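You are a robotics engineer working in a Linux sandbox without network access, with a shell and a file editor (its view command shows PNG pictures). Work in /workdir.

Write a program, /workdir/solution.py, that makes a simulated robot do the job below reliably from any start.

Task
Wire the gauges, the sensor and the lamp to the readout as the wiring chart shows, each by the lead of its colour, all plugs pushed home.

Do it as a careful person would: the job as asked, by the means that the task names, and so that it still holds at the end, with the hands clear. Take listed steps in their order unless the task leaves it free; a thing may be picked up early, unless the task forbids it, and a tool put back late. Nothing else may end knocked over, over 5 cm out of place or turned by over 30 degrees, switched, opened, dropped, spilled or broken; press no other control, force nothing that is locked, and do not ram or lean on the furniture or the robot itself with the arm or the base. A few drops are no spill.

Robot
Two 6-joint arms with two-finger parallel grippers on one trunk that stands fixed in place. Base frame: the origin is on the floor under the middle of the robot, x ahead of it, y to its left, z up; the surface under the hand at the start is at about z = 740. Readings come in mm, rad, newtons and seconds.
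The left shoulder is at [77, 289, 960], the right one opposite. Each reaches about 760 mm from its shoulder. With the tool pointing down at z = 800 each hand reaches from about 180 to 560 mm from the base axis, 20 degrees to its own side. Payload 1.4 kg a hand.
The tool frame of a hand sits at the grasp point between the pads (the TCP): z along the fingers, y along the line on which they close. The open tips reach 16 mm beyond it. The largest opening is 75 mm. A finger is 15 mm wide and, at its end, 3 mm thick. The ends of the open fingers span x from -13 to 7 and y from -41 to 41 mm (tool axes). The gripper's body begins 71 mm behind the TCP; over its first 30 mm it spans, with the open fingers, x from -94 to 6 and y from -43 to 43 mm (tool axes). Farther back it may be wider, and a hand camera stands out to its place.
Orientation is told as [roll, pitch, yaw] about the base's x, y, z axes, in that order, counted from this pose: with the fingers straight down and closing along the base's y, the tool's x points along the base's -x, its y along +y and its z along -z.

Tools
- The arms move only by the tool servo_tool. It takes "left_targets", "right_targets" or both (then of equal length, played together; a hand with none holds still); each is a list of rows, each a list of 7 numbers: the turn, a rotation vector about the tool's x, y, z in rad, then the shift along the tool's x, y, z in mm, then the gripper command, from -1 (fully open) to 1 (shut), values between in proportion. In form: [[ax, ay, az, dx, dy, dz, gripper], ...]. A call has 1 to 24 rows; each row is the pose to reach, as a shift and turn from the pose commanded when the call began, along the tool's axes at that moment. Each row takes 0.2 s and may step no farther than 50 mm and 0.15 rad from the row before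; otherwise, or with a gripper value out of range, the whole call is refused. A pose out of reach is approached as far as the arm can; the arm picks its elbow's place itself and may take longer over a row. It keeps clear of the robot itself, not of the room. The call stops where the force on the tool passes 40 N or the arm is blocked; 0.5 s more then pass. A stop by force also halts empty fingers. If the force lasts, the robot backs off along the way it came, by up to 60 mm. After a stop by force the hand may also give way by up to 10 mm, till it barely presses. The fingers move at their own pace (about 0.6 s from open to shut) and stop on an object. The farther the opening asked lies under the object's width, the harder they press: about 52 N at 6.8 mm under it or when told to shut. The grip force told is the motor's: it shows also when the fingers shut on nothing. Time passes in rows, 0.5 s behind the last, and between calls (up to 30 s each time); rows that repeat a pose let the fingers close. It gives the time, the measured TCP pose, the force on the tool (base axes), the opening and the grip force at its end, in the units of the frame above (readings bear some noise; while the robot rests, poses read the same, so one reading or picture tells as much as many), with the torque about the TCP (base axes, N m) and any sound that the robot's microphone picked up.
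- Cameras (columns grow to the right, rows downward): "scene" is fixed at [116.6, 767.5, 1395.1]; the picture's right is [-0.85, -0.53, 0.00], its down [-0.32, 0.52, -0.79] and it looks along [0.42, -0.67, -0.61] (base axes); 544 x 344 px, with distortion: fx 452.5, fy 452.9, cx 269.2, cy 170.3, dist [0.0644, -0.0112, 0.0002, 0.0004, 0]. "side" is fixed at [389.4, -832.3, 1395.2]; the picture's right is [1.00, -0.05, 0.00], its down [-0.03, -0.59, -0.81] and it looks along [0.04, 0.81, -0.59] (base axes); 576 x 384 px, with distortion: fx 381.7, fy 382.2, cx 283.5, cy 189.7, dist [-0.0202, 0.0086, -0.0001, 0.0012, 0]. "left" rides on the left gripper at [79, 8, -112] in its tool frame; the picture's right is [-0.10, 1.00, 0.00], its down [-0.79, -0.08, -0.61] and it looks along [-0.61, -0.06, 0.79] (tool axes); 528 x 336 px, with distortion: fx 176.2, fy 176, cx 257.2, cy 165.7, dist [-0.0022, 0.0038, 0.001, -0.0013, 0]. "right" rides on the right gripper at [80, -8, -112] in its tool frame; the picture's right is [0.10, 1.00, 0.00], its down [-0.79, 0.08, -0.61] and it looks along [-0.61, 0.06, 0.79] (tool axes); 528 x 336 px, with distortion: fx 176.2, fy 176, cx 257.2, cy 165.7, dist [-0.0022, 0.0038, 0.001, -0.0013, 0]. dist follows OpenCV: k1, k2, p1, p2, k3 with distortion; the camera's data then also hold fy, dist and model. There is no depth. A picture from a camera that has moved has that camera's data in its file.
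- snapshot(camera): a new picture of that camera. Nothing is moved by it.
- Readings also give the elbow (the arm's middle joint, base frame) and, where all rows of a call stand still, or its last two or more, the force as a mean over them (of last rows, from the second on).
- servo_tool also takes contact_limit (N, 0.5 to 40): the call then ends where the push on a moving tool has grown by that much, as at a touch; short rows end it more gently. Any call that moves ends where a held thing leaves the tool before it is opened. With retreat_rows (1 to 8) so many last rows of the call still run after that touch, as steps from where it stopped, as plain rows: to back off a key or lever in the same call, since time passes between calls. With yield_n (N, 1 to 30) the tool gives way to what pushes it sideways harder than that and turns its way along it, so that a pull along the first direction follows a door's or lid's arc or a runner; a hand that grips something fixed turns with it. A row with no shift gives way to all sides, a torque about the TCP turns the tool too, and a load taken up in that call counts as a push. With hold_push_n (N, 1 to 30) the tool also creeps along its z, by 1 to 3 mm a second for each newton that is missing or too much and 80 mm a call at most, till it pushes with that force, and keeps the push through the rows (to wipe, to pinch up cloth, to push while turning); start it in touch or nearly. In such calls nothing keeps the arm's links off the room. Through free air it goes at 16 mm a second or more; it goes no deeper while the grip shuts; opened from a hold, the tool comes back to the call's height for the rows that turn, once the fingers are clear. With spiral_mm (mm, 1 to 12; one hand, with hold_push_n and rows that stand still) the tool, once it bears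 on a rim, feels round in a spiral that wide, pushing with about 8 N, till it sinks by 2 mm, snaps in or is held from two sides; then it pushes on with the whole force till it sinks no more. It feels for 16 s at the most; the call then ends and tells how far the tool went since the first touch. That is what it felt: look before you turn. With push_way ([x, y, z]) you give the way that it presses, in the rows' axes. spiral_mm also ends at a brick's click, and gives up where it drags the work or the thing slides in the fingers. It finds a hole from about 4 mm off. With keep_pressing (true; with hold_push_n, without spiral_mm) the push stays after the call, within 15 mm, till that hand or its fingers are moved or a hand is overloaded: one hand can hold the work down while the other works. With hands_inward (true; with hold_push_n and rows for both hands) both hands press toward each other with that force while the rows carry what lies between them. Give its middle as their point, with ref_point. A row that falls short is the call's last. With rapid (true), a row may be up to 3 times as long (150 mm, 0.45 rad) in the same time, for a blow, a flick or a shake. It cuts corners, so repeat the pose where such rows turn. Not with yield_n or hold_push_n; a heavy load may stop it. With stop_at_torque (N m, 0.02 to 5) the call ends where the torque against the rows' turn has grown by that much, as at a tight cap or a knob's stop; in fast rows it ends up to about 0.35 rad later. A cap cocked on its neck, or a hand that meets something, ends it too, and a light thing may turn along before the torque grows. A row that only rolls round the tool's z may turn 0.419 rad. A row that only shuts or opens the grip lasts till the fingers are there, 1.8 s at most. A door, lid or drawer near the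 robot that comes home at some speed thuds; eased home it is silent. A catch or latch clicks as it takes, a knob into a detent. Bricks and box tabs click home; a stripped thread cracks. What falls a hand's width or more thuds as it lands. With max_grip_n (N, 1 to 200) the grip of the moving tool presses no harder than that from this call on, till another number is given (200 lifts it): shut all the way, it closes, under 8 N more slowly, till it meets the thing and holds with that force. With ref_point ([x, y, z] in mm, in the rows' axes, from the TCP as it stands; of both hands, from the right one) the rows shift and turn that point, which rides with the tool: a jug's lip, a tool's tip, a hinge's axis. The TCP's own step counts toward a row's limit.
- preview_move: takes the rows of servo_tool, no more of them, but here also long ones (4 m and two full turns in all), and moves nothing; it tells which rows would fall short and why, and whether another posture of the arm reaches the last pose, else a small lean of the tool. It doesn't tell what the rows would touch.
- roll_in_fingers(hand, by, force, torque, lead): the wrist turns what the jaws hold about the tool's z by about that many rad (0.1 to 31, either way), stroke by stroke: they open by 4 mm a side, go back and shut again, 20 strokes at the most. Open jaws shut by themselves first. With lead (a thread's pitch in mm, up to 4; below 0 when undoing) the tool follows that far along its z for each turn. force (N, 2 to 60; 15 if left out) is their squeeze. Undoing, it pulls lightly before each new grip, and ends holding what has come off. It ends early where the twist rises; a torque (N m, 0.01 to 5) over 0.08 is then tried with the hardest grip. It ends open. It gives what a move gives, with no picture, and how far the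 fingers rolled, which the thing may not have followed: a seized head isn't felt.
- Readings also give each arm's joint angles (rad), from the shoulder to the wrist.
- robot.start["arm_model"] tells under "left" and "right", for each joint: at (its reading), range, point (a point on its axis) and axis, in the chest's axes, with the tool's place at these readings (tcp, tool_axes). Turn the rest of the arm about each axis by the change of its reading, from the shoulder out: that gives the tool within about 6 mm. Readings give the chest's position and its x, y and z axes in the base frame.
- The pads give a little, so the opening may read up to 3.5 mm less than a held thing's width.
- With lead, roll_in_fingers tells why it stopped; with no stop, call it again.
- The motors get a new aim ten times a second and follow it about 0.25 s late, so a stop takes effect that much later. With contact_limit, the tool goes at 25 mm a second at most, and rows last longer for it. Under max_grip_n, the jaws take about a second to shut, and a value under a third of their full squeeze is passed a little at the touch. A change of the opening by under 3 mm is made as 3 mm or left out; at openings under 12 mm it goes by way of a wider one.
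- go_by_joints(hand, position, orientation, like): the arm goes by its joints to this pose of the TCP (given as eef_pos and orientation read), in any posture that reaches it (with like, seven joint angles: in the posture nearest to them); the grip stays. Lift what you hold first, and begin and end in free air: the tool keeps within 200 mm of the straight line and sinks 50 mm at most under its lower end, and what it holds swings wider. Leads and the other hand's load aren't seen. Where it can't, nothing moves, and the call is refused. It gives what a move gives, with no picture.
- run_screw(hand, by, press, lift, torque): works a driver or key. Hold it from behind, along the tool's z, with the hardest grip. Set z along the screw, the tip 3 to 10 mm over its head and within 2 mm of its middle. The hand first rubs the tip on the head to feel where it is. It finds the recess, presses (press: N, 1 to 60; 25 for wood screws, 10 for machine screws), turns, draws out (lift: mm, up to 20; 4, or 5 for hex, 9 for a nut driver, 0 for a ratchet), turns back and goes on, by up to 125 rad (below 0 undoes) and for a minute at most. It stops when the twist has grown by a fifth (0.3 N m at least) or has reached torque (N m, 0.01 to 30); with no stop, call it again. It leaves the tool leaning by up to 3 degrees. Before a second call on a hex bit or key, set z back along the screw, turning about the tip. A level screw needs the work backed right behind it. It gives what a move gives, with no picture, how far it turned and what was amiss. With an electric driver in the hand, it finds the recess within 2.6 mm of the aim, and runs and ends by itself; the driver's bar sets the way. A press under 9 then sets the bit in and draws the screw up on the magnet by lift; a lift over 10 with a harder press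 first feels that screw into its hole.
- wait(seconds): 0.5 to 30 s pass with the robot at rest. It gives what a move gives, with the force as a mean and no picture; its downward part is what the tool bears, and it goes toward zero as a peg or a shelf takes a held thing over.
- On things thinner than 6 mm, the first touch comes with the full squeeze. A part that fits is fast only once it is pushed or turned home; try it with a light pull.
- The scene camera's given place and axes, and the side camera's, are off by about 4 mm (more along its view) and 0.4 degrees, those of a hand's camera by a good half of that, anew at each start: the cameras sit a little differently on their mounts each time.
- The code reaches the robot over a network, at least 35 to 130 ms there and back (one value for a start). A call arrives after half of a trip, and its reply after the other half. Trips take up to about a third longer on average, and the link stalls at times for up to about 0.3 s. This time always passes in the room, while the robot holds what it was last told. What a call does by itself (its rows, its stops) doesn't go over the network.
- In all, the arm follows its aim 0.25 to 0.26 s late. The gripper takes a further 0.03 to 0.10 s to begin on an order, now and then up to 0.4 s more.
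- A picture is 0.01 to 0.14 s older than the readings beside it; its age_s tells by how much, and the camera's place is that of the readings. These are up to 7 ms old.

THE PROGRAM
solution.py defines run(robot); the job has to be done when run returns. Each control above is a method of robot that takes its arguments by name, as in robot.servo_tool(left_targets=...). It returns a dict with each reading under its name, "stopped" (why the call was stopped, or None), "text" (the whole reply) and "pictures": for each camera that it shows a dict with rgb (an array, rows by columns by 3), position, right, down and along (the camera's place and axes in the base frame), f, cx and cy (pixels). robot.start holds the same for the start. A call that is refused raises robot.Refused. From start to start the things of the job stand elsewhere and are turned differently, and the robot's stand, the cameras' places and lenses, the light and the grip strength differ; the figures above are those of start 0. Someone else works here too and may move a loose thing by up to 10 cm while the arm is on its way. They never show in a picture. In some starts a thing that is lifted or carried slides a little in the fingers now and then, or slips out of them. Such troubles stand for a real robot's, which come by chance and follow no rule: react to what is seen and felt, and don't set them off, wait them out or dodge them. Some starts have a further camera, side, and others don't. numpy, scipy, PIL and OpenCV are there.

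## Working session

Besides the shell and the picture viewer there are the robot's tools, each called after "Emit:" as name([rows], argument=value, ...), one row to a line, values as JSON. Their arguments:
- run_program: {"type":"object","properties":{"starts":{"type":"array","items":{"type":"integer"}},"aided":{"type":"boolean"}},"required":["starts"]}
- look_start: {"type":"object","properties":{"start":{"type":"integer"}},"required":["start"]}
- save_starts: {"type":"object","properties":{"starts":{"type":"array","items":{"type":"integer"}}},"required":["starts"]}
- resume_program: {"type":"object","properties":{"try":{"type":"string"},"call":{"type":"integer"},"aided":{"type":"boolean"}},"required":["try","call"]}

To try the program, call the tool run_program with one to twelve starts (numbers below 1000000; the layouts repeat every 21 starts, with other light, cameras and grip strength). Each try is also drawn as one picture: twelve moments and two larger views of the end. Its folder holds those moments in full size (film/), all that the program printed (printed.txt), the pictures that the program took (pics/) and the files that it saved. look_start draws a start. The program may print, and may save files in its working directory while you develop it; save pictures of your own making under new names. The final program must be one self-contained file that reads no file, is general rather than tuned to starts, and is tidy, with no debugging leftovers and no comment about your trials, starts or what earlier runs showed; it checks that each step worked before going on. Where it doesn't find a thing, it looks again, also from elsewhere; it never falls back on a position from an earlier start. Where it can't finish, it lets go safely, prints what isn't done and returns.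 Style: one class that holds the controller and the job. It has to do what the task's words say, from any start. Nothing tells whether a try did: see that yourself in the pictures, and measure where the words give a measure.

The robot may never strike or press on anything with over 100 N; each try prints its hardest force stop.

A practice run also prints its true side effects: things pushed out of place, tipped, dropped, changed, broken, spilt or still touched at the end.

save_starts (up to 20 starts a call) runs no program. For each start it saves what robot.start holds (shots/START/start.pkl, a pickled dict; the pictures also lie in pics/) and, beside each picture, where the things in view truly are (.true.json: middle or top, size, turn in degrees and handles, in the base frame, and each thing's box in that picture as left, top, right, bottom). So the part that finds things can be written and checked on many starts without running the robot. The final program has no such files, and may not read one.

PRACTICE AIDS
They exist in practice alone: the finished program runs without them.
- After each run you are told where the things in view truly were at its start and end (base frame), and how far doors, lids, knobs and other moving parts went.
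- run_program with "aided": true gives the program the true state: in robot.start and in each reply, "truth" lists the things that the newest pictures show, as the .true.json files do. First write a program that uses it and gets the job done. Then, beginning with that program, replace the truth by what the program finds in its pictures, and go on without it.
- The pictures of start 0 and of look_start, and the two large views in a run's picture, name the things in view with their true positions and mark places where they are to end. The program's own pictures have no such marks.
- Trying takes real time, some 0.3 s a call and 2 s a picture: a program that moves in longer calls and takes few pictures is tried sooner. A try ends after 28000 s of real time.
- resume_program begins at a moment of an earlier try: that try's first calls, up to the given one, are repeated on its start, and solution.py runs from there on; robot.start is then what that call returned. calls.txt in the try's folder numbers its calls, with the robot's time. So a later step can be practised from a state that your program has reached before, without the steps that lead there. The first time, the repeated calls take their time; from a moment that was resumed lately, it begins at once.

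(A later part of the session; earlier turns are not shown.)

View /workdir/v/a.png

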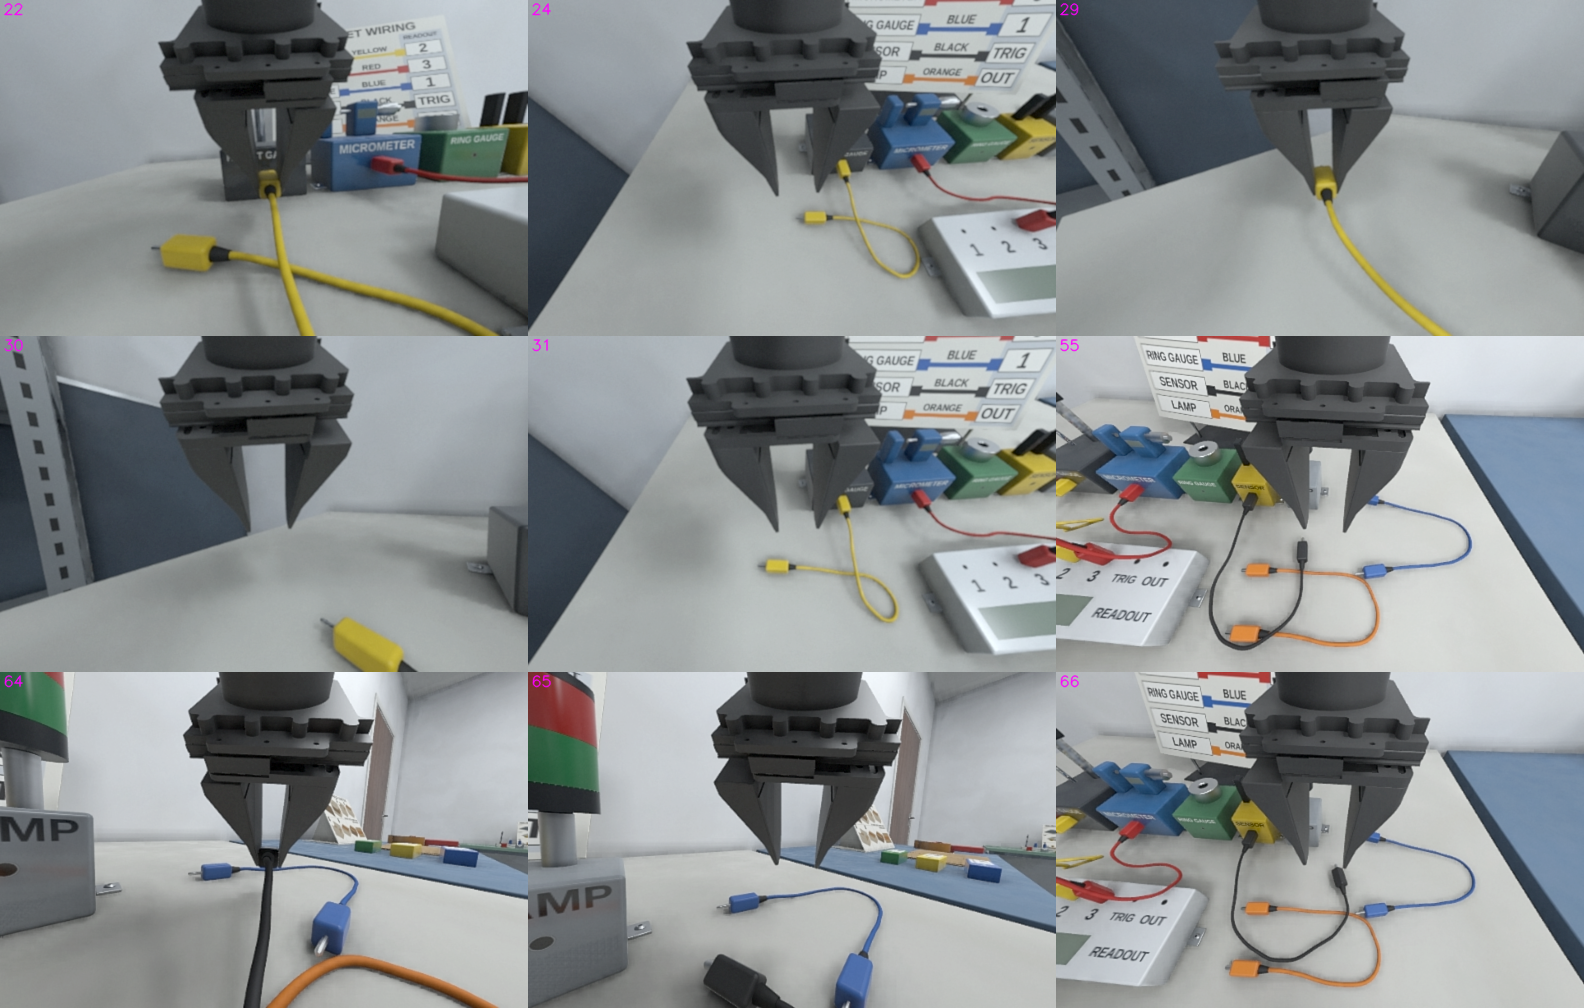

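```bash
cd /workdir && wc -l src/* && cat src/00_head* && cat src/10_vision*
```

```text
  352 src/00_head.py
  284 src/10_vision.py
  267 src/20_plugs.py
  766 src/30_job.py
    4 src/40_run.py
 1673 total
"""Wire the gauges, the sensor and the lamp to the readout.

All planning is done in the bench frame: its origin is on the table under the middle of the
readout, x points at the instruments and z up.  Lengths are in mm, poses are 4 x 4 matrices.
A plug's frame sits in the middle of its body, with z along the pin and y across the fingers.
"""
from contextlib import suppress
from dataclasses import dataclass, replace
from itertools import islice, product

import cv2
import numpy as np
from scipy.spatial.transform import Rotation

HANDS = ("left", "right")
SIDE = {"left": 1, "right": -1}
JOINTS = [0, 1, 3, 4, 5, 6]                     # the readings carry one dummy joint
STIFFNESS = np.array([330e3, 400e3, 300e3, 16e3, 15e3, 15e3])      # N mm / rad
FLEX = 0.11                                     # the links bend by this share of what the joints give
TABLE_HEIGHT = 740.0
FULL_OPENING = 75.0

# Housings as x0, x1, y0, y1, height.
HOUSINGS = {
    "readout": (-52, 52, -110, 110, 41),
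    "height gauge": (165, 275, 155, 255, 64),
    "micrometer": (165, 255, 15, 125, 64),
    "ring gauge": (165, 255, -95, -15, 64),
    "sensor": (165, 235, -180, -120, 64),
    "lamp": (165, 235, -265, -205, 64),
}
HOUSING_ROUNDING = 3.0
DISPLAY = (-42, -14, -22, 98)
# What stands on the housings, and the room that the chart takes.
FITTINGS = ((205, 268, 175, 235, 200), (205, 245, -15, 118, 112), (200, 252, -82, -28, 86),
            (202, 226, -176, -124, 110), (190, 236, -258, -212, 184))
CHART_ROOM = (310, 600, -215, 345, 330)
TABLE = (-105, 595, -600, 600)
SHELF = (-200, 162, -440, 440, 800, 875)        # the robot's own, in the base frame

DEVICE_SOCKETS = {name: (165, (box[2] + box[3]) / 2, 34)
                  for name, box in HOUSINGS.items() if name != "readout"}
READOUT_SOCKETS = {name: (30, y, 41)
                   for name, y in zip(("1", "2", "3", "TRIG", "OUT"), (80, 40, 0, -40, -80))}
SOCKETS = {**DEVICE_SOCKETS, **READOUT_SOCKETS}
WIDE_SOCKETS = ("sensor", "lamp", "TRIG", "OUT")

# The wiring chart, in an order that leaves each hand room beside the plugs that are already in.
WIRING = {"left": (("red", "micrometer", "3"), ("yellow", "height gauge", "2")),
          "right": (("black", "sensor", "TRIG"), ("blue", "ring gauge", "1"), ("orange", "lamp", "OUT"))}

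HUES = {"red": 2, "orange": 24.5, "yellow": 48, "blue": 221, "green": 135}
PIN_LENGTH = {"yellow": 14, "red": 14, "blue": 14, "black": 10, "orange": 10}
PLUG_HALF = np.array([8.0, 8.0, 16.0])
PLUG_ROUNDING = 3.0
PLUG_WIDTHS = (12.5, 22)                        # between the fingers, flat or on edge
FLAT_WIDTH = 16.8
SLEEVE_RADIUS = 5.0
FINGERTIPS = np.array([(5.5, 0, 16), (-6, 0, 16)])      # the corners of the fingers' ends
GRIP_POINT = np.array([-3.0, 0.0, 9.0])         # the middle of the pads' hold on a plug
LEAD_RADIUS = 2.5
HOVER = 65
ROOM_TO_PLUG = 2
THINNEST = 1.5                                  # fingers closer than this hold nothing
PUSHES = (10, 14, 18, 22, 26, 30)
ROCKING = np.radians(3)
BESIDE = (0, 9)
LEAD_SPAN = 280
CRANE_HEIGHT = 400                              # from here a lead hangs free of the table,
OVERHANG = 80                                   # with its far end this much behind the held plug
ARCHES = (200, 170)                             # half width and height of the room that wired leads take
ATTEMPTS = 10
SEARCH = ((0, 0), (3, 0), (-3, 0), (1.5, 2.6), (-1.5, -2.6), (-1.5, 2.6), (1.5, -2.6), (6, 0), (-6, 0))
GRASP_OPENING = 30
RELEASE_OPENING = 25
# Ways to take a lying plug, as the tool's tilt and its turn from the pin's heading.
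FOR_DEVICE = [(40, 0), (35, 0)]
FOR_READOUT = [(47, 0), (44, 0)]
FROM_BEHIND = [(tilt, 0) for tilt in (25, 15, 5)]
FROM_AHEAD = [(tilt, 180) for tilt in (15, 30, 0, 40, -15)]
ASKEW = [(tilt, yaw) for yaw in (25, -25, 45, -45) for tilt in (20, 35, 45)]
CABLE_WAYS = [(tilt, side * yaw) for yaws, tilts in (((0, 180), (20, 30, 8)), ((25, 155), (20, 30)),
                                                     ((0, 180, 25, 155, 45, 135, 62, 118), (44,)))
              for yaw in yaws for side in (1, -1)[:1 + bool(yaw % 180)] for tilt in tilts]
# Where the left hand looks over the table from: x, y, z, heading, tilt.
VIEWPOINTS = ((50, 290, 160, 0, 0), (90, 290, 160, -50, 5), (-30, 370, 110, 0, 5), (200, 370, 150, -10, 10),
              (30, 130, 170, 50, 0), (90, 450, 110, -50, 5))
REGISTER_TRIES = 5
MAP_STEP = 2.5
MAP_SHAPE = (481, 281)
# Stretches of an open finger's outline as its camera sees it.
FINGER_EDGES = np.array([[(-21.2, 37.5, -3.7), (-7.5, 37.5, 12.9)],
                         [(-5, 37.5, 15.3), (3, 37.5, 16)], [(5, 41.2, 14), (5, 44.9, -6)]])


class Trouble(Exception):
    """A step did not work out; the job may try it again, knowing of these plugs on the table."""

    def __init__(self, message, plugs=()):
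        super().__init__(message)
        self.plugs = list(plugs)


# ---------------------------------------------------------------- geometry

def pose(rotation=np.eye(3), position=(0, 0, 0)):
    result = np.eye(4)
    result[:3, :3], result[:3, 3] = rotation, position
    return result


def shift(x, y=None, z=None):
    return pose(position=x if y is None else (x, y, z))


def turn(vector):
    return pose(cv2.Rodrigues(np.asarray(vector, float))[0])


def screw(twist):
    """The pose for a shift (mm) and a rotation vector (rad), given as six numbers."""
    return shift(twist[:3]) @ turn(twist[3:])


def twist_of(frame):
    return np.r_[frame[:3, 3], cv2.Rodrigues(frame[:3, :3])[0].ravel()]


def inverse(frame):
    return pose(frame[:3, :3].T, -frame[:3, :3].T @ frame[:3, 3])


def carry(frame, points):
    return np.asarray(points, float) @ frame[:3, :3].T + frame[:3, 3]


def unit(vectors):
    return vectors / (np.linalg.norm(vectors, axis=-1, keepdims=True) + 1e-12)


def nearest_rotation(matrix):
    u, _, vt = np.linalg.svd(np.asarray(matrix, float))
    return u @ vt


def tool_pose(position, heading=0.0, tilt=0.0):
    """Fingers down, then leaning forward by tilt, the whole turned to heading (degrees)."""
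    return (shift(position) @ turn([0, 0, np.radians(heading)])
            @ turn([0, np.radians(180 - tilt), 0]))


def lying_plug(x, y, heading):
    return tool_pose((x, y, PLUG_HALF[0]), heading, 90)


def heading_of(frame):
    return np.degrees(np.arctan2(-frame[0, 1], frame[1, 1]))


def unrolled(plug):
    """The plug turned about its pin till its sides are upright."""
    return tool_pose(plug[:3, 3], bearing(plug[:2, 2]), np.degrees(np.arccos(-plug[2, 2])))


def bearing(way):
    return np.degrees(np.arctan2(way[1], way[0]))


def wrap(degrees):
    return (degrees + 180) % 360 - 180


def sizes(millimetres, degrees):
    """Six numbers to scale a twist by, from one or three lengths and one or three angles."""
    return np.r_[np.ones(3) * millimetres, np.radians(np.ones(3) * degrees)]


def nudge(frame, twist):
    """The frame shifted, and turned about its own origin, in the outer axes."""
    return pose(turn(twist[3:])[:3, :3] @ frame[:3, :3], frame[:3, 3] + twist[:3])


def difference(frame, other):
    """The nudge that takes `other` to `frame`."""
    return np.r_[frame[:3, 3] - other[:3, 3], twist_of(frame @ inverse(other))[3:]]


def between(start, end, millimetres, radians):
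    """Poses on the straight way to `end`, no farther apart than this."""
    way = difference(end, start)
    count = int(max(np.linalg.norm(way[:3]) / millimetres, np.linalg.norm(way[3:]) / radians)) + 1
    return [nudge(start, way * k / count) for k in range(1, count + 1)]


def apart(frame, other):
    return np.linalg.norm(frame[:2, 3] - other[:2, 3])


def pin_angle(held):
    """How far (degrees) a held plug's pin is turned from the fingers toward the camera."""
    return np.degrees(np.arctan2(held[0, 2], held[2, 2]))


def opening_for(way):
    """The fingers need more room round what lies askew between them."""
    return min(GRASP_OPENING + 0.35 * abs(wrap(2 * way[1])), FULL_OPENING)


def pin_tip(colour):
    return shift(0, 0, PLUG_HALF[2] + PIN_LENGTH[colour])


def squared(held):
    """A plug's pose in the tool frame once the fingers have centred and aligned it."""
    return shift(held[0, 3], 0, held[2, 3]) @ turn([0, np.radians(pin_angle(held)), 0])


def box_limits(boxes, floor=0):
    """Lower and upper corners of boxes that stand on the table, or at this height."""
    boxes = np.array(list(boxes), float)
    return np.c_[boxes[:, [0, 2]], np.full(len(boxes), floor)], boxes[:, [1, 3, 4]]


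def box_distance(points, low, high):
    """From each point to the nearest box; below zero inside one."""
    gap = np.maximum(low - points[..., None, :], points[..., None, :] - high)
    return (np.linalg.norm(np.maximum(gap, 0), axis=-1) + np.minimum(gap.max(-1), 0)).min(-1)


def hidden(points, eye, low, high):
    """Which points lie behind or inside one of the boxes, seen from the eye."""
    way = (eye - points)[..., None, :] + 1e-9
    a, b = (low - points[..., None, :]) / way, (high - points[..., None, :]) / way
    enter, leave = np.minimum(a, b).max(-1), np.maximum(a, b).min(-1)
    return ((leave > np.maximum(enter, 0)) & (enter < 1)).any(-1)


def box_outline(centre, half, rounding, eye, spacing):
    """Points and directions on the edges that the eye sees of a rounded box.

    The third result tells which of them are on its silhouette.
    """
    points, ways, outer = [], [], []
    for axis in range(3):
        a, b = (axis + 1) % 3, (axis + 2) % 3
        reach = half[axis] - rounding - 0.5
        steps = np.linspace(-reach, reach, max(3, int(2 * reach / spacing)))
        for sign_a, sign_b in ((1, 1), (1, -1), (-1, 1), (-1, -1)):
            out = np.zeros(3)
            out[a], out[b] = sign_a, sign_b
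            core = centre + out * (half - rounding)
            facing = (eye - core) * out
            seen = int(facing[a] > rounding) + int(facing[b] > rounding)
            if not seen:
                continue
            way = np.eye(3)[axis]
            normal = unit(out if seen == 2 else np.cross(way, eye - core))
            normal = normal * np.sign(normal @ out)
            points += [core + rounding * normal + s * way for s in steps]
            ways += [way] * len(steps)
            outer += [seen == 1] * len(steps)
    return np.array(points), np.array(ways), np.array(outer)


def hand_spheres(opening):
    """Spheres (x, y, z, radius) that wrap the gripper and its camera, in the tool frame."""
    gap = opening / 2
    finger = [(2, 1.5, 13, 3.5), (-4, 1.5, 13, 3.5), (1, 3, 2, 6), (-12, 3, 1, 6), (-3, 6, -16, 10),
              (-23, 5, -16, 9), (-8, 10, -42, 15), (-42, 9, -38, 13), (-66, 8, -50, 10),
              (-87, 6, -58, 8)]
    fingers = [(x, side * (gap + y), z, r) for x, y, z, r in finger for side in (1, -1)]
    body = [(x, y, -76, 16) for x in (-10, -44, -78) for y in (-30, 0, 30)]
    body += [(-44, 0, z, 33) for z in (-105, -140, -175)]
    camera = [(x, 0, -120, 8) for x in (5, 25, 45, 62)] + [(86, 0, -120, 21)]
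    return np.array(fingers + body + camera, float)


def hand_hulls(opening):
    """The corners of the two fingers and of their rail, in the tool frame."""
    finger = np.array([(7, 0, 16), (7, 4, 16), (-7, 0, 16), (-7, 4, 16), (6, 0, -62), (6, 28, -55),
                       (6, 28, -86), (-90, 0, -58), (-90, 22, -58)]) + (0, opening / 2, 0)
    return finger, finger * (1, -1, 1), np.array(list(product((6, -90), (46, -46), (-57, -100))))


@dataclass
class Chain:
    """An arm's joints, as axes in space at the angles `rest`."""

    rest: np.ndarray
    limits: np.ndarray
    points: np.ndarray
    axes: np.ndarray
    tool: np.ndarray

    @classmethod
    def of(cls, model, chest):
        rest, limits, points, axes = (np.array(model[key], float)[JOINTS]
                                      for key in ("at", "range", "point", "axis"))
        tool = pose(nearest_rotation(np.transpose(model["tool_axes"])), model["tcp"])
        return cls(rest, limits, carry(chest, points), unit(axes) @ chest[:3, :3].T, chest @ tool)

    def links(self, angles):
        """The tool's pose, and each joint's point and axis."""
        frame, points, axes = np.eye(4), [], []
        for point, axis, angle in zip(self.points, self.axes, angles - self.rest):
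            points.append(frame[:3, :3] @ point + frame[:3, 3])
            axes.append(frame[:3, :3] @ axis)
            rotation = cv2.Rodrigues(axis * angle)[0]
            frame = frame @ pose(rotation, point - rotation @ point)
        return frame @ self.tool, np.array(points), np.array(axes)

    def jacobian(self, angles):
        tool, points, axes = self.links(angles)
        return tool, np.vstack([np.cross(axes, tool[:3, 3] - points).T, axes.T])

    def solve(self, goal, seed=None):
        """Joint angles for a tool pose, or None if the arm cannot take it."""
        if seed is None:
            offset = goal[:3, 3] - self.points[0]
            azimuth = np.arctan2(offset[1], offset[0])
            roll = (np.radians(heading_of(goal)) - azimuth + np.pi) % (2 * np.pi) - np.pi
            seed = np.array([azimuth * self.axes[0, 2], 0.7, 1.5, 0.5, np.pi / 2,
                             -np.clip(roll, -1.6, 1.6) * self.axes[0, 2]])
        weights = np.array([1, 1, 1, 200, 200, 200.0])
        angles = seed
        for _ in range(25):
            tool, jacobian = self.jacobian(angles)
            error = weights * difference(goal, tool)
            if np.abs(error).max() < 0.05:
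                return angles
            jacobian = jacobian * weights[:, None]
            step = np.linalg.solve(jacobian.T @ jacobian + 25 * np.eye(6), jacobian.T @ error)
            angles = np.clip(angles + step * min(1, 0.5 / np.abs(step).max()), *self.limits.T)
        return None

    def slack(self, angles):
        """How far (degrees) the nearest joint is from its stop."""
        return np.degrees(np.minimum(angles - self.limits[:, 0], self.limits[:, 1] - angles).min())

    def spheres(self, angles, opening):
        """Spheres round the hand, the wrist's motor and the forearm."""
        tool, points, axes = self.links(angles)
        hand = hand_spheres(opening)
        hand[:, :3] = carry(tool, hand[:, :3])
        out = axes[4] * np.sign(axes[4] @ (points[4] - points[5]))
        rim = np.array([np.cos(a) * axes[3] + np.sin(a) * np.cross(out, axes[3]) for a in np.arange(8) * np.pi / 4])
        motor = [(*(points[4] + 20 * out), 32)] + [(*(points[4] + 42 * out + 21 * way), 11) for way in rim]
        arm = [(*(points[3] + points[4]) / 2, 38)]
        arm += [(*(points[3] + s * (points[2] - points[3])), 42) for s in np.linspace(0, 1, 6)]
        return np.vstack([hand, motor, arm])


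# ---------------------------------------------------------------- vision

@dataclass
class View:
    """A picture with its camera; `blocked` marks where the robot hides the scene."""

    rgb: np.ndarray
    frame: np.ndarray
    focal: np.ndarray
    centre: np.ndarray
    lens: np.ndarray
    blocked: np.ndarray

    @classmethod
    def of(cls, picture):
        rotation = nearest_rotation(np.array([picture[k] for k in ("right", "down", "along")]).T)
        return cls(picture["rgb"].astype(np.float32), pose(rotation, picture["position"]),
                   np.array([picture["f"], picture.get("fy", picture["f"])]),
                   np.array([picture["cx"], picture["cy"]]),
                   np.array(picture.get("dist", np.zeros(5)), float),
                   np.zeros(picture["rgb"].shape[:2], np.float32))

    @property
    def eye(self):
        return self.frame[:3, 3]

    def moved(self, correction):
        return replace(self, frame=correction @ self.frame)

    def project(self, points):
        local = (np.asarray(points, float) - self.eye) @ self.frame[:3, :3]
        depth = np.maximum(local[..., 2], 1.0)
        x, y = local[..., 0] / depth, local[..., 1] / depth
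        k1, k2, p1, p2, k3 = self.lens
        r = np.minimum(x * x + y * y, 3.5)
        gain = 1 + r * (k1 + r * (k2 + r * k3))
        return self.centre + self.focal * np.stack(
            [x * gain + 2 * p1 * x * y + p2 * (r + 2 * x * x),
             y * gain + 2 * p2 * x * y + p1 * (r + 2 * y * y)], -1)

    def rays(self, pixels):
        normal = (np.asarray(pixels, float).reshape(-1, 1, 2) - self.centre) / self.focal
        normal = cv2.undistortPoints(normal, np.eye(3), self.lens).reshape(-1, 2)
        return unit(np.c_[normal, np.ones(len(normal))] @ self.frame[:3, :3].T)

    def sees(self, pixels):
        return sample(self.blocked, pixels, outside=1.0) < 0.01

    def cover(self, points):
        """Mark the picture where the hull of these points is."""
        pixels = np.clip(self.project(points), -9999, 9999).round().astype(np.int32)
        cv2.fillConvexPoly(self.blocked, cv2.convexHull(pixels), 1)

    def block(self, spheres):
        """Mark the picture where these spheres are."""
        around = np.linspace(0, 2 * np.pi, 12, endpoint=False)[:, None]
        for *middle, radius in spheres:
            way = middle - self.eye
            distance = np.linalg.norm(way)
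            if way @ self.frame[:3, 2] >= 1.2 * radius:
                a = unit(np.cross(way, self.frame[:3, 1]))
                rim = np.cos(around) * a + np.sin(around) * np.cross(way / distance, a)
                self.cover(middle + rim * radius / np.sqrt(1 - (radius / distance) ** 2))


def sample(image, pixels, outside=None, method=cv2.INTER_LINEAR):
    """The image's values at pixels of any shape; beyond its border `outside`, or the border's."""
    shape = pixels.shape[:-1]
    flat = np.clip(pixels, -9999, 9999).reshape(-1, 2).astype(np.float32)
    count = len(flat)
    flat = np.vstack([flat, np.zeros((1024 - count % 1024, 2), np.float32)]).reshape(-1, 1024, 2)
    border = cv2.BORDER_REPLICATE if outside is None else cv2.BORDER_CONSTANT
    values = cv2.remap(image, flat, None, method, borderMode=border, borderValue=outside or 0)
    return values.reshape((-1,) + image.shape[2:])[:count].reshape(shape + image.shape[2:])


def ramp(values, low, high):
    return np.clip((values - low) / (high - low), 0, 1)


def likeness(rgb, colour):
    """For each pixel, from 0 to 1, how much it has this colour."""
    hue, saturation, value = np.moveaxis(cv2.cvtColor(rgb / 255, cv2.COLOR_RGB2HSV), -1, 0)
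    if colour == "black":
        around = cv2.morphologyEx(cv2.blur(value, (3, 3)), cv2.MORPH_CLOSE, np.ones((41, 41)))
        value = value / (around + 0.02)
        return ramp(value, 0.7, 0.3) * ramp(saturation * value, 0.2, 0.1)
    off = np.abs((hue - HUES[colour] + 180) % 360 - 180)
    width = 25 if colour in ("blue", "green") else 12
    return ramp(off, width + 2, width - 4) * ramp(saturation, 0.22, 0.52) * ramp(value, 0.08, 0.16)


def image_normals(view, points, ways):
    pixels = view.project(points)
    along = unit(view.project(points + 0.5 * ways) - pixels)
    return pixels, along, np.stack([-along[..., 1], along[..., 0]], -1)


def find_edges(view, points, ways, reach):
    """Search across each projected edge for the picture's; gives pixels, normals, strength."""
    pixels, along, normal = image_normals(view, points, ways)
    steps = np.arange(-reach - 1, reach + 1.01, 0.25)
    grid = (pixels[:, None, None] + normal[:, None, None] * steps[:, None, None]
            + along[:, None, None] * np.array([-1.0, 0, 1])[:, None])
    profile = sample(view.rgb, grid, method=cv2.INTER_CUBIC).mean(2)
    change = np.linalg.norm(profile[:, 6:] - profile[:, :-6], axis=2)
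    peak = change.argmax(1)
    inner = np.clip(peak, 1, change.shape[1] - 2)
    a, b, c = (change[np.arange(len(peak)), inner + k] for k in (-1, 0, 1))
    offset = steps[inner + 3] + 0.125 * (a - c) / np.minimum(a - 2 * b + c, -1e-6)
    found = pixels + normal * offset[:, None]
    clear = view.sees(found + 2 * normal) & view.sees(found - 2 * normal)
    return found, normal, np.where((peak == inner) & clear, b, 0)


def edge_evidence(view, points, ways, weights, frames, blur):
    """For each of the frames, how well the picture's edges back the edges carried by it."""
    image = cv2.GaussianBlur(view.rgb, (0, 0), blur)
    across = blur * image_normals(view, points, ways)[2]
    pixels = view.project(points @ frames[:, :3, :3].swapaxes(1, 2) + frames[:, None, :3, 3])
    change = np.linalg.norm(sample(image, pixels + across) - sample(image, pixels - across), axis=2)
    return ((np.minimum(change, 35) - 12) * view.sees(pixels)) @ weights


def fit_step(view, frame, points, found, normals, weights, scale, prior):
    """One robust step that moves `frame` (in its own axes) so that its points meet the picture's.

    The prior is the frame that was expected and the inverse of its covariance.
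    """
    pixels = view.project(carry(frame, points))
    error = ((found - pixels) * normals).sum(1)
    slope = np.stack([((view.project(carry(frame, points + step)) - pixels) * normals).sum(1) * 10
                      for step in 0.1 * np.eye(3)], 1)
    jacobian = np.c_[slope, np.cross(points, slope)]
    weights = weights / (1 + (error / scale) ** 2) ** 2
    expected, information = prior
    total = jacobian.T @ (jacobian * weights[:, None]) + information
    pull = jacobian.T @ (weights * error) + information @ twist_of(inverse(frame) @ expected)
    return frame @ screw(np.linalg.solve(total, pull)), error, total


def spread(millimetres, degrees):
    """The covariance of a pose with these standard deviations."""
    return np.diag(sizes(millimetres, degrees) ** 2)


def bench_edges(view):
    """The edges of the housings and of the display that this view can see, and their weights.

    Edges that crowd together in the picture are easily mistaken and count for little.
    """
    low, high = box_limits(HOUSINGS.values())
    parts = [box_outline((a + b) / 2, (b - a) / 2, HOUSING_ROUNDING, view.eye, 4)
             for a, b in zip(low, high)]
    x0, x1, y0, y1 = DISPLAY
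    top = HOUSINGS["readout"][4]
    long = [(x, y, top) for x in (x0, x1) for y in np.linspace(y0 + 3, y1 - 3, 28)]
    short = [(x, y, top) for y in (y0, y1) for x in np.linspace(x0 + 3, x1 - 3, 7)]
    parts.append((np.array(long + short), np.repeat(np.eye(3)[[1, 0]], [56, 14], 0), np.ones(70)))
    points, ways, outer = (np.concatenate(part) for part in zip(*parts))
    keep = ~hidden(points, view.eye, low + 1.5, high - 1.5) & view.sees(view.project(points))
    keep &= ((points - view.eye) @ view.frame[:3, 2] > 25)
    keep &= ~hidden(points, view.eye, *box_limits(FITTINGS, HOUSINGS["lamp"][4]))
    points, ways, outer = points[keep], ways[keep], outer[keep]
    pixels, along, normal = image_normals(view, points, ways)
    offsets = pixels - pixels[:, None]
    along, across = (np.abs(np.einsum("ijk,ik->ij", offsets, way)) for way in (along, normal))
    in_line = ((along < 4) & (across < 0.7)).sum(1)
    beside = ((along < 4) & (across < 4)).sum(1) > in_line
    weights = np.where(outer, 1.0, 0.3) * np.where(points[:, 2] < 3, 0.7, 1)
    weights *= np.where(beside, 0.2, 1)
    keep = np.arange(len(points)) % np.maximum(in_line // 2, 1) == 0
    return points[keep], ways[keep], weights[keep]


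def socket_frame(name):
    """At the socket's mouth, with z the way in."""
    return tool_pose(SOCKETS[name], 0, 90 if name in DEVICE_SOCKETS else 0)


def find_socket(view, name, reach):
    """The pixel of a socket's dark hole in its light ring, within `reach` pixels, or None."""
    frame = socket_frame(name)
    radius = 3.0 if name in WIDE_SOCKETS else 2.0
    around = np.linspace(0, 2 * np.pi, 12, endpoint=False)
    circle = np.c_[np.cos(around), np.sin(around), np.zeros(12)]
    hole, ring = (view.project(carry(frame, circle * r)) for r in (0.45 * radius, radius + 0.8))
    if (unit(frame[:3, 3] - view.eye) @ frame[:3, 2] < 0.3 or np.ptp(ring, axis=0).min() < 3.5
            or not view.sees(ring).all()):
        return None
    steps = np.linspace(-reach, reach, 41)
    moves = np.stack(np.meshgrid(steps, steps), -1).reshape(-1, 1, 2)
    grey = np.log(view.rgb.mean(2) + 10)
    inside, outside = (sample(grey, p + moves, method=cv2.INTER_CUBIC) for p in (hole, ring))
    score = outside.mean(1) - inside.mean(1)
    best = score.argmax()
    even = (outside[best] - inside[best].mean()).min() > 0.3 * score[best]
    if score[best] < 0.12 or not even or np.abs(moves[best]).max() > 0.93 * reach:
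        return None
    return view.project(frame[:3, 3]) + moves[best, 0]


def fit_bench(view, pivot, doubt, frame):
    """Fit the bench, first taken to have its pivot at `frame`, to the picture.

    Gives that frame, its covariance and the weight of the edges that back it.
    """
    prior = (shift(pivot), np.linalg.inv(doubt))
    points, ways, weights = bench_edges(view.moved(shift(pivot) @ inverse(frame)))
    if len(points) < 10:
        return frame, doubt, 0
    for reach in (4, 3, 3, 2.5, 2, 1.5, 1.5, 1.5):
        now = view.moved(shift(pivot) @ inverse(frame))
        found, normals, strength = find_edges(now, points, ways, reach)
        if reach in (4, 2):
            zoom = {name: max(1, 0.8 * view.focal[0] / np.linalg.norm(spot - now.eye))
                    for name, spot in SOCKETS.items()}
            holes = {name: find_socket(now, name, reach * zoom[name]) for name in SOCKETS}
            holes = {name: pixel for name, pixel in holes.items() if pixel is not None}
        spots = np.reshape([SOCKETS[name] for name in holes], (-1, 3)).repeat(2, 0)
        pixels = np.reshape(list(holes.values()), (-1, 2)).repeat(2, 0)
        across = np.reshape([np.eye(2) / zoom[name] for name in holes], (-1, 2))
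        trust = np.r_[weights * ramp(strength, 8, 30), np.full(len(spots), 6.0)]
        frame, error, total = fit_step(
            view, frame, np.vstack([points, spots]) - pivot, np.vstack([found, pixels]),
            np.vstack([normals, across]), 2 * trust, reach / 2, prior)
    return frame, np.linalg.inv(total), trust @ np.exp(-(error / 0.7) ** 2)


def register(view, pivot, doubt):
    """Correct a view's pose by the bench that it shows.

    The view may be off by a shift and a turn about the pivot, of the covariance `doubt`.
    Gives the correction, its covariance and the weight of the edges that back it.
    """
    points, ways, weights = bench_edges(view)
    if len(points) < 10:
        return np.eye(4), doubt, 0
    root, dice = np.linalg.cholesky(doubt), np.random.default_rng(0)
    best, start = (-np.inf, None), np.zeros(6)
    for _ in range(REGISTER_TRIES):
        frame, covariance, backing = fit_bench(view, pivot, doubt, shift(pivot) @ screw(root @ start))
        strain = np.linalg.solve(root, twist_of(shift(-pivot) @ frame))
        if backing - 0.5 * strain @ strain > best[0]:
            best = (backing - 0.5 * strain @ strain, (shift(pivot) @ inverse(frame), covariance, backing))
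        start = np.zeros(6)
        for width, blur in ((1.3, 3.0), (0.5, 2.0), (0.2, 1.2)):
            draws = start + width * dice.standard_normal((500, 6))
            twists = draws @ root.T
            frames = np.tile(shift(pivot), (len(draws), 1, 1))
            frames[:, :3, :3] = Rotation.from_rotvec(twists[:, 3:]).as_matrix()
            frames[:, :3, 3] += twists[:, :3]
            score = edge_evidence(view, points[::2], ways[::2], 2 * weights[::2],
                                  frames @ shift(-pivot), blur)
            start = draws[np.argmax(score - 4 * (draws ** 2).sum(1))]
    return best[1]


def locate_bench(views):
    """The bench frame in the base frame, from views given in the base frame."""
    marks = {"blue": "micrometer", "green": "ring gauge", "yellow": "sensor"}
    grid = np.stack(np.meshgrid(np.arange(200, 520, 5.0), np.arange(-260, 260, 5.0),
                                [TABLE_HEIGHT], indexing="ij"), -1).reshape(-1, 3)
    score = np.zeros(len(grid))
    for view in views:
        for colour, name in marks.items():
            x0, x1, y0, y1, top = HOUSINGS[name]
            spots = [(x, y, z) for y in np.linspace(y0 + 6, y1 - 6, 4)
                     for x, z in ((x0, 8), (x0, 30), (x0 + 6, top), (x0 + 25, top), (x1 - 5, top))]
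            image = cv2.GaussianBlur(likeness(view.rgb, colour), (0, 0), 1.5)
            score += sample(image, view.project(grid[:, None] + spots), outside=0.0).mean(1)
    rough = shift(grid[score.argmax()])
    steps = np.arange(-36, 37, 3.0)
    frames = np.array([shift(x, y, 0) @ turn([0, 0, np.radians(angle)])
                       for x in steps for y in steps for angle in range(-6, 7, 2)])
    score = np.zeros(len(frames))
    for view in views:
        view = view.moved(inverse(rough))
        points, ways, weights = bench_edges(view)
        if len(points):
            score += edge_evidence(view, points[::2], ways[::2], weights[::2], frames, 1.5)
    return rough @ frames[score.argmax()]
```

```bash
cd /workdir && cat src/20_plugs*
```

```text
def on_table(points, margin):
    x0, x1, y0, y1 = TABLE
    x, y = points[..., 0], points[..., 1]
    return (x > x0 + margin) & (x < x1 - margin) & (y > y0 + margin) & (y < y1 - margin)


def off_housings(points):
    return box_distance(points, *box_limits(HOUSINGS.values()))


def on_plane(view, pixels, height):
    rays = view.rays(pixels)
    return view.eye + rays * (height - view.eye[2]) / np.minimum(rays[:, 2:], -1e-3)


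def table_map(view, height, step, middle=None, size=None):
    """Points of a level plane over the table, their pixels, and which of them the view sees."""
    if middle is None:
        bounds = np.reshape(TABLE, (2, 2))
        middle, size = bounds.mean(1), np.ptp(bounds, axis=1) / 2
    xs, ys = (np.arange(-s, s + 0.01, step) + m for s, m in zip(size * np.ones(2), middle))
    grid = np.stack(np.meshgrid(xs, ys, [height]), -1)[:, :, 0]
    pixels = view.project(grid)
    seen = view.sees(pixels) & on_table(grid, 2) & ((grid - view.eye) @ view.frame[:3, 2] > 20)
    low, high = box_limits([*HOUSINGS.values(), *FITTINGS, CHART_ROOM])
    seen[seen] = ~hidden(grid[seen], view.eye, low - 1, high + 1)
    return grid, pixels, seen


def map_places(points):
    """Where these points are in a map of the whole table."""
    return (points[..., :2] - (TABLE[0], TABLE[2])) / MAP_STEP


def at_places(chart, points):
    return sample(chart, map_places(points), outside=0.0)


def long_marks(marks, length):
    """Where the marks join up to at least this length, as a cable does and a plug's sleeve does not."""
    _, labels, boxes, _ = cv2.connectedComponentsWithStats(cv2.dilate(np.uint8(marks), np.ones((3, 3))))
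    return (np.hypot(boxes[:, 2], boxes[:, 3]) > length)[labels] & (labels > 0)


def plug_outline(view, plug):
    """The silhouette of a plug's body: points and ways in its frame, pixels, outward normals."""
    points, ways, outer = box_outline(np.zeros(3), PLUG_HALF, PLUG_ROUNDING,
                                      carry(inverse(plug), view.eye), 3)
    points, ways = points[outer], ways[outer]
    pixels, _, normals = image_normals(view, carry(plug, points), ways @ plug[:3, :3].T)
    normals *= np.sign(((pixels - view.project(plug[:3, 3])) * normals).sum(1))[:, None]
    return points, ways, pixels, normals


def match_plug(view, tint, plugs, reach, step):
    """Which of these plug poses, shifted in the picture, fits best: score, pose and pixel."""
    steps = np.arange(-reach, reach + 0.01, step)
    moves = np.stack(np.meshgrid(steps, steps), -1).reshape(-1, 1, 2)
    best = (-1, None, None)
    for plug in plugs:
        _, _, rim, normals = plug_outline(view, plug)
        middle = view.project(plug[:3, 3])
        inside, outside = (sample(tint, rim + k * normals + moves) for k in (-1.5, 1.5))
        shape = (np.clip(1.6 * (inside - outside), -0.5, 1) * view.sees(rim + moves)).mean(1)
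        score = shape * sample(tint, (rim + middle) / 2 + moves).mean(1)
        if score.max() > best[0]:
            best = (score.max(), plug, middle + moves[score.argmax(), 0])
    return best


def tail_evidence(view, tint, dark, plug):
    """How plainly a dark sleeve and a cable leave the rear of this plug, from 0 to 1."""
    _, _, rim, normals = plug_outline(view, plug)
    hull = cv2.convexHull((rim + 1.5 * normals).astype(np.float32))

    def shown(image, points):
        pixels = view.project(carry(plug, points))
        free = view.sees(pixels) & [cv2.pointPolygonTest(hull, tuple(map(float, p)), False) < 0
                                    for p in pixels]
        return (sample(image, pixels) @ free + 0.3) / (free.sum() + 1)

    sleeve = shown(dark, [(0, y, z) for y in (-2, 0, 2) for z in (-19, -21.5, -24)])
    steps = np.arange(3, 34, 3.0)
    cable = max(shown(tint, np.c_[droop * steps, (slant + bend * steps) * steps, -28 - steps])
                for droop, slant, bend in product((0, 0.15), np.linspace(-0.4, 0.4, 9), (-0.012, 0, 0.012)))
    return 0.4 * sleeve + 0.6 * cable


def find_plugs(view, colour, middle=None, size=None):
    """The plugs of a colour that lie on the table, as (score, pose), the surest first."""
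    tint, dark = (likeness(view.rgb, c).astype(np.float32) for c in (colour, "black"))
    grid, pixels, seen = table_map(view, PLUG_HALF[0], 2.0, middle, size)
    bulk = cv2.blur(sample(tint, pixels) * seen, (7, 7))
    peaks = np.argwhere((bulk > 0.55) & (bulk == cv2.dilate(bulk, np.ones((9, 9)))))
    plugs, tried = [], []
    for row, column in sorted(peaks, key=lambda peak: -bulk[tuple(peak)]):
        place = grid[row, column]
        if len(tried) > 40 or any(np.linalg.norm(place - other) < 12 for other in tried):
            continue
        tried.append(place)
        scale = view.focal[0] / ((place - view.eye) @ view.frame[:3, 2])
        heading = 0
        for turns, reach, step in ((range(0, 180, 15), 14, 2), (range(-9, 10, 3), 3, 0.75)):
            guesses = [lying_plug(*place[:2], heading + angle) for angle in turns]
            score, plug, pixel = match_plug(view, tint, guesses, reach * scale, step * scale)
            place, heading = on_plane(view, pixel, PLUG_HALF[0])[0], heading_of(plug)
            if score < 0.3:
                break
        if score > 0.4 and off_housings(place) > 5 and on_table(place, 4):
            ends = [lying_plug(*place[:2], heading + angle) for angle in (0, 180)]
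            tails = [tail_evidence(view, tint, dark, plug) for plug in ends]
            plugs.append((0.6 * score + 0.4 * max(tails), ends[np.argmax(tails)]))
    plugs.sort(key=lambda found: -found[0])
    return [(score, plug) for k, (score, plug) in enumerate(plugs) if score > 0.5
            and all(apart(plug, other) > 17 for _, other in plugs[:k])]


def fit_plug(view, colour, plug, doubt, reach=3):
    """Refine a plug's pose, of covariance `doubt`, on the edges of its body.

    Gives the pose, its covariance and the share of its outline that the picture backs.
    """
    prior = (plug, np.linalg.inv(doubt))
    tint = likeness(view.rgb, colour).astype(np.float32)
    for reach in (reach, reach, 2, 2, 1.5, 1.5):
        points, ways, pixels, outward = plug_outline(view, plug)
        found, normals, strength = find_edges(view, carry(plug, points), ways @ plug[:3, :3].T,
                                              reach)
        drop = sample(tint, found - 2 * outward) - sample(tint, found + 2.5 * outward)
        weights = 3 * ramp(strength, 8, 30) * ramp(drop, 0.1, 0.5)
        plug, error, total = fit_step(view, plug, points, found + 0.2 * outward, normals,
                                      weights, reach / 2, prior)
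    return plug, np.linalg.inv(total), np.mean((np.abs(error) < 0.7) & (weights > 0.5))


def plug_guesses(view, plug, unsure):
    """How a plug that was found on the table may lie, as (pose, covariance, score).

    It lies flat, or its stiff cable holds it up, on its nose or rolled to any angle.  The table's
    height is known with the variance `unsure`.
    """
    guesses = [(plug, spread((np.sqrt(0.5 + unsure), 3, 3), (5, 2, 2)), 0.25)]
    for pitch, roll in ((0, -22), (0, 0), (0, 22), (0, 45), (22, 0)):
        turned = plug @ turn([0, np.radians(pitch), 0]) @ turn([0, 0, np.radians(roll)])
        sight = np.r_[unit(carry(inverse(turned), view.eye)), 0, 0, 0]
        guesses.append((turned @ shift((3 + pitch / 6) * sight[:3]),
                        spread(2.5, (8, 8, 12)) + 36 * np.outer(sight, sight), 0))
    return guesses


def richness(rgb, colour):
    """How much of this colour each pixel holds; a white gloss does not change it."""
    if colour == "black":
        return -rgb.mean(-1) / 2
    pure = cv2.cvtColor(np.float32([[[HUES[colour], 1, 1]]]), cv2.COLOR_HSV2RGB).ravel()
    return rgb @ unit(pure - pure.mean())


def held_edges(plug, up):
    """The edges of a held plug that run from finger to finger, as its camera sees them from behind.

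    Gives points, with the ways that lead off the rear face, for the front of the upper side, the
    rear face's upper edge, its lower edge beside the sleeve, and the sleeve's foot.
    """
    steps = np.linspace(-1, 1, 21)
    square = np.array([(a, b, 0) for a in steps for b in steps if max(abs(a), abs(b)) == 1])
    core = square * (PLUG_HALF - PLUG_ROUNDING) @ plug[:3, :3].T
    middle, beside = np.linspace(-5, 5, 9), np.array([-6, -5.3, -4.6, 4.6, 5.3, 6])
    edges = []
    for end, out, columns in ((1, up, middle), (-1, up, middle), (-1, -up, beside)):
        aside = columns[:, None] - core[:, 1]
        bulge = np.sqrt(np.maximum(PLUG_ROUNDING ** 2 - aside ** 2, 0))
        last = np.argmax(core @ out + np.where(bulge > 0, bulge, -99), 1)
        points = core[last] + np.outer(bulge[np.arange(len(last)), last], out)
        points[:, 1] = columns
        edges.append((points + carry(plug, (0, 0, end * (PLUG_HALF[2] - PLUG_ROUNDING))), out))
    around = np.linspace(-1, 1, 7)[:, None]
    ring = np.cos(around) * unit(up - plug[:3, 2] * (plug[:3, 2] @ up)) + np.sin(around) * (0, 1, 0)
    return edges + [(carry(plug, (0, 0, -PLUG_HALF[2])) + SLEEVE_RADIUS * ring, -ring)]


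def find_held(view, colour, held, width):
    """A held plug's pose, from a view in the tool frame, and how clearly the plug shows.

    The view tells the plug's angle and its place across the line of sight; poses close to `held`
    are favoured.  The opening of the fingers tells how far the plug is rolled about its pin, but
    not which way.  The upper side, seen at a slant, is glossy and may have lost its colour.
    """
    up = np.cross(unit((held[:3, 3] - view.eye) * (1, 0, 1)), (0, 1, 0))
    steps = np.linspace(-2.5, 2.5, 61)
    moves = np.outer(2.5 * steps, up)[:, None]
    roll = np.radians(np.interp(width, (15.5, 16.5, 17.7, 18.6, 19), (0, 10, 20, 30, 45)))

    def contrast(points, ways, plain=0.0):
        inside, outside = (sample(view.rgb, view.project(points + k * ways + moves),
                                  method=cv2.INTER_CUBIC) for k in (-0.8, 0.8))
        return np.sqrt(np.maximum(richness(inside - outside, colour),
                                  plain * np.linalg.norm(inside - outside, axis=-1))).mean(1)

    best = (-np.inf, held, 0)
    for step, roll in product(steps, {roll, -roll}):
        plug = held @ turn([0, np.radians(8 * step), 0])
        if plug[:3, 2] @ up < 0:
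            continue
        (front, _), (crease, _), rear, foot = held_edges(plug @ turn([0, 0, roll]), up)
        clear = contrast(*rear) + (contrast(*foot) if colour != "black" else 0)
        side_shows = ramp(view.project(front[4])[1] - view.project(crease[4])[1], 1, 2.5)
        runs_on = contrast(front[[2, 6]] + [(0, -8, 0), (0, 8, 0)], up, 0.6)      # as a cable would
        change = steps ** 2 + step ** 2
        scores = (clear + 0.7 * contrast(crease - 0.6 * up, up, 0.6)
                  + side_shows * (contrast(front, up, 0.6) - 0.3 * runs_on - 1.5)
                  - 0.15 * change + 1.2 * np.exp(-change / 0.4))
        k = scores.argmax()
        if scores[k] > best[0]:
            best = (scores[k], shift(moves[k, 0]) @ plug, clear[k])
    return best[1:]


def find_cable(view, colour, spot):
    """The stretch of cable nearest to a spot, and how well it shows; both given like lying plugs."""
    tint = likeness(view.rgb, colour).astype(np.float32)
    line = np.array([(PLUG_HALF[0] - LEAD_RADIUS, 0, z) for z in range(-10, 11, 2)])
    moves = list(product(range(-20, 21), range(-30, 31, 10)))
    spots = [lying_plug(*carry(spot, (0, y, 0))[:2], heading_of(spot) + angle) for y, angle in moves]
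    scores = sample(tint, view.project([carry(other, line) for other in spots])).mean(1)
    best = np.argmax(scores - 0.1 * np.square(np.divide(moves, (20, 30))).sum(1))
    return scores[best], spots[best]


def cable_spots(marks):
    """Spots along the cables in a map of one colour, given like lying plugs."""
    places = np.argwhere(marks > 0.3)[:, ::-1] * MAP_STEP + (TABLE[0], TABLE[2])
    headings = np.arange(0, 180, 10)
    lines = np.array([carry(lying_plug(0, 0, heading), np.outer(range(-18, 19, 3), (0, 0, 1)))[:, :2]
                      for heading in headings])
    scores = np.minimum(at_places(marks, places[:, None, None] + lines), 0.7).mean(2)
    scores -= scores.min(1, keepdims=True)
    spots = []
    for k in np.argsort(-scores.max(1)):
        if scores[k].max() > 0.2 and all(np.linalg.norm(places[k] - spot[:2, 3]) > 15 for spot in spots):
            spots.append(lying_plug(*places[k], headings[scores[k].argmax()]))
    return spots


def find_mounting(views):
    """How far a hand's camera sits from where it is said to, from views in the tool frame.

    The open fingers are matched as dark wedges before a lighter ground.
    """
    edges = np.vstack([FINGER_EDGES, FINGER_EDGES * (1, -1, 1)])
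    points = np.linspace(edges[:, 0], edges[:, 1], 9, axis=1)
    _, _, outward = image_normals(views[0], points, unit(edges[:, 1:] - edges[:, :1]))
    middles = views[0].project(np.repeat([(-2, 39, 5), (-2, -39, 5)], 3, 0))[:, None]
    outward *= np.sign(((views[0].project(points) - middles) * outward).sum(-1, keepdims=True))
    greys = [np.log(view.rgb.mean(2) + 10) for view in views]
    best = np.zeros(3)
    for reach, step in ((11, 1), (1.5, 0.2)):
        steps = np.arange(-reach, reach + 0.01, step)
        moves = best + np.stack(np.meshgrid(steps, steps, steps), -1).reshape(-1, 3)
        pixels = views[0].project(points.reshape(-1, 3) - moves[:, None])
        across = 0.8 * outward.reshape(-1, 2)
        rise = np.array([sample(grey, pixels + across) - sample(grey, pixels - across)
                         for grey in greys])
        best = moves[np.minimum(rise, 0.4 + 0.3 * rise).mean((0, 2)).argmax()]
    return best
```

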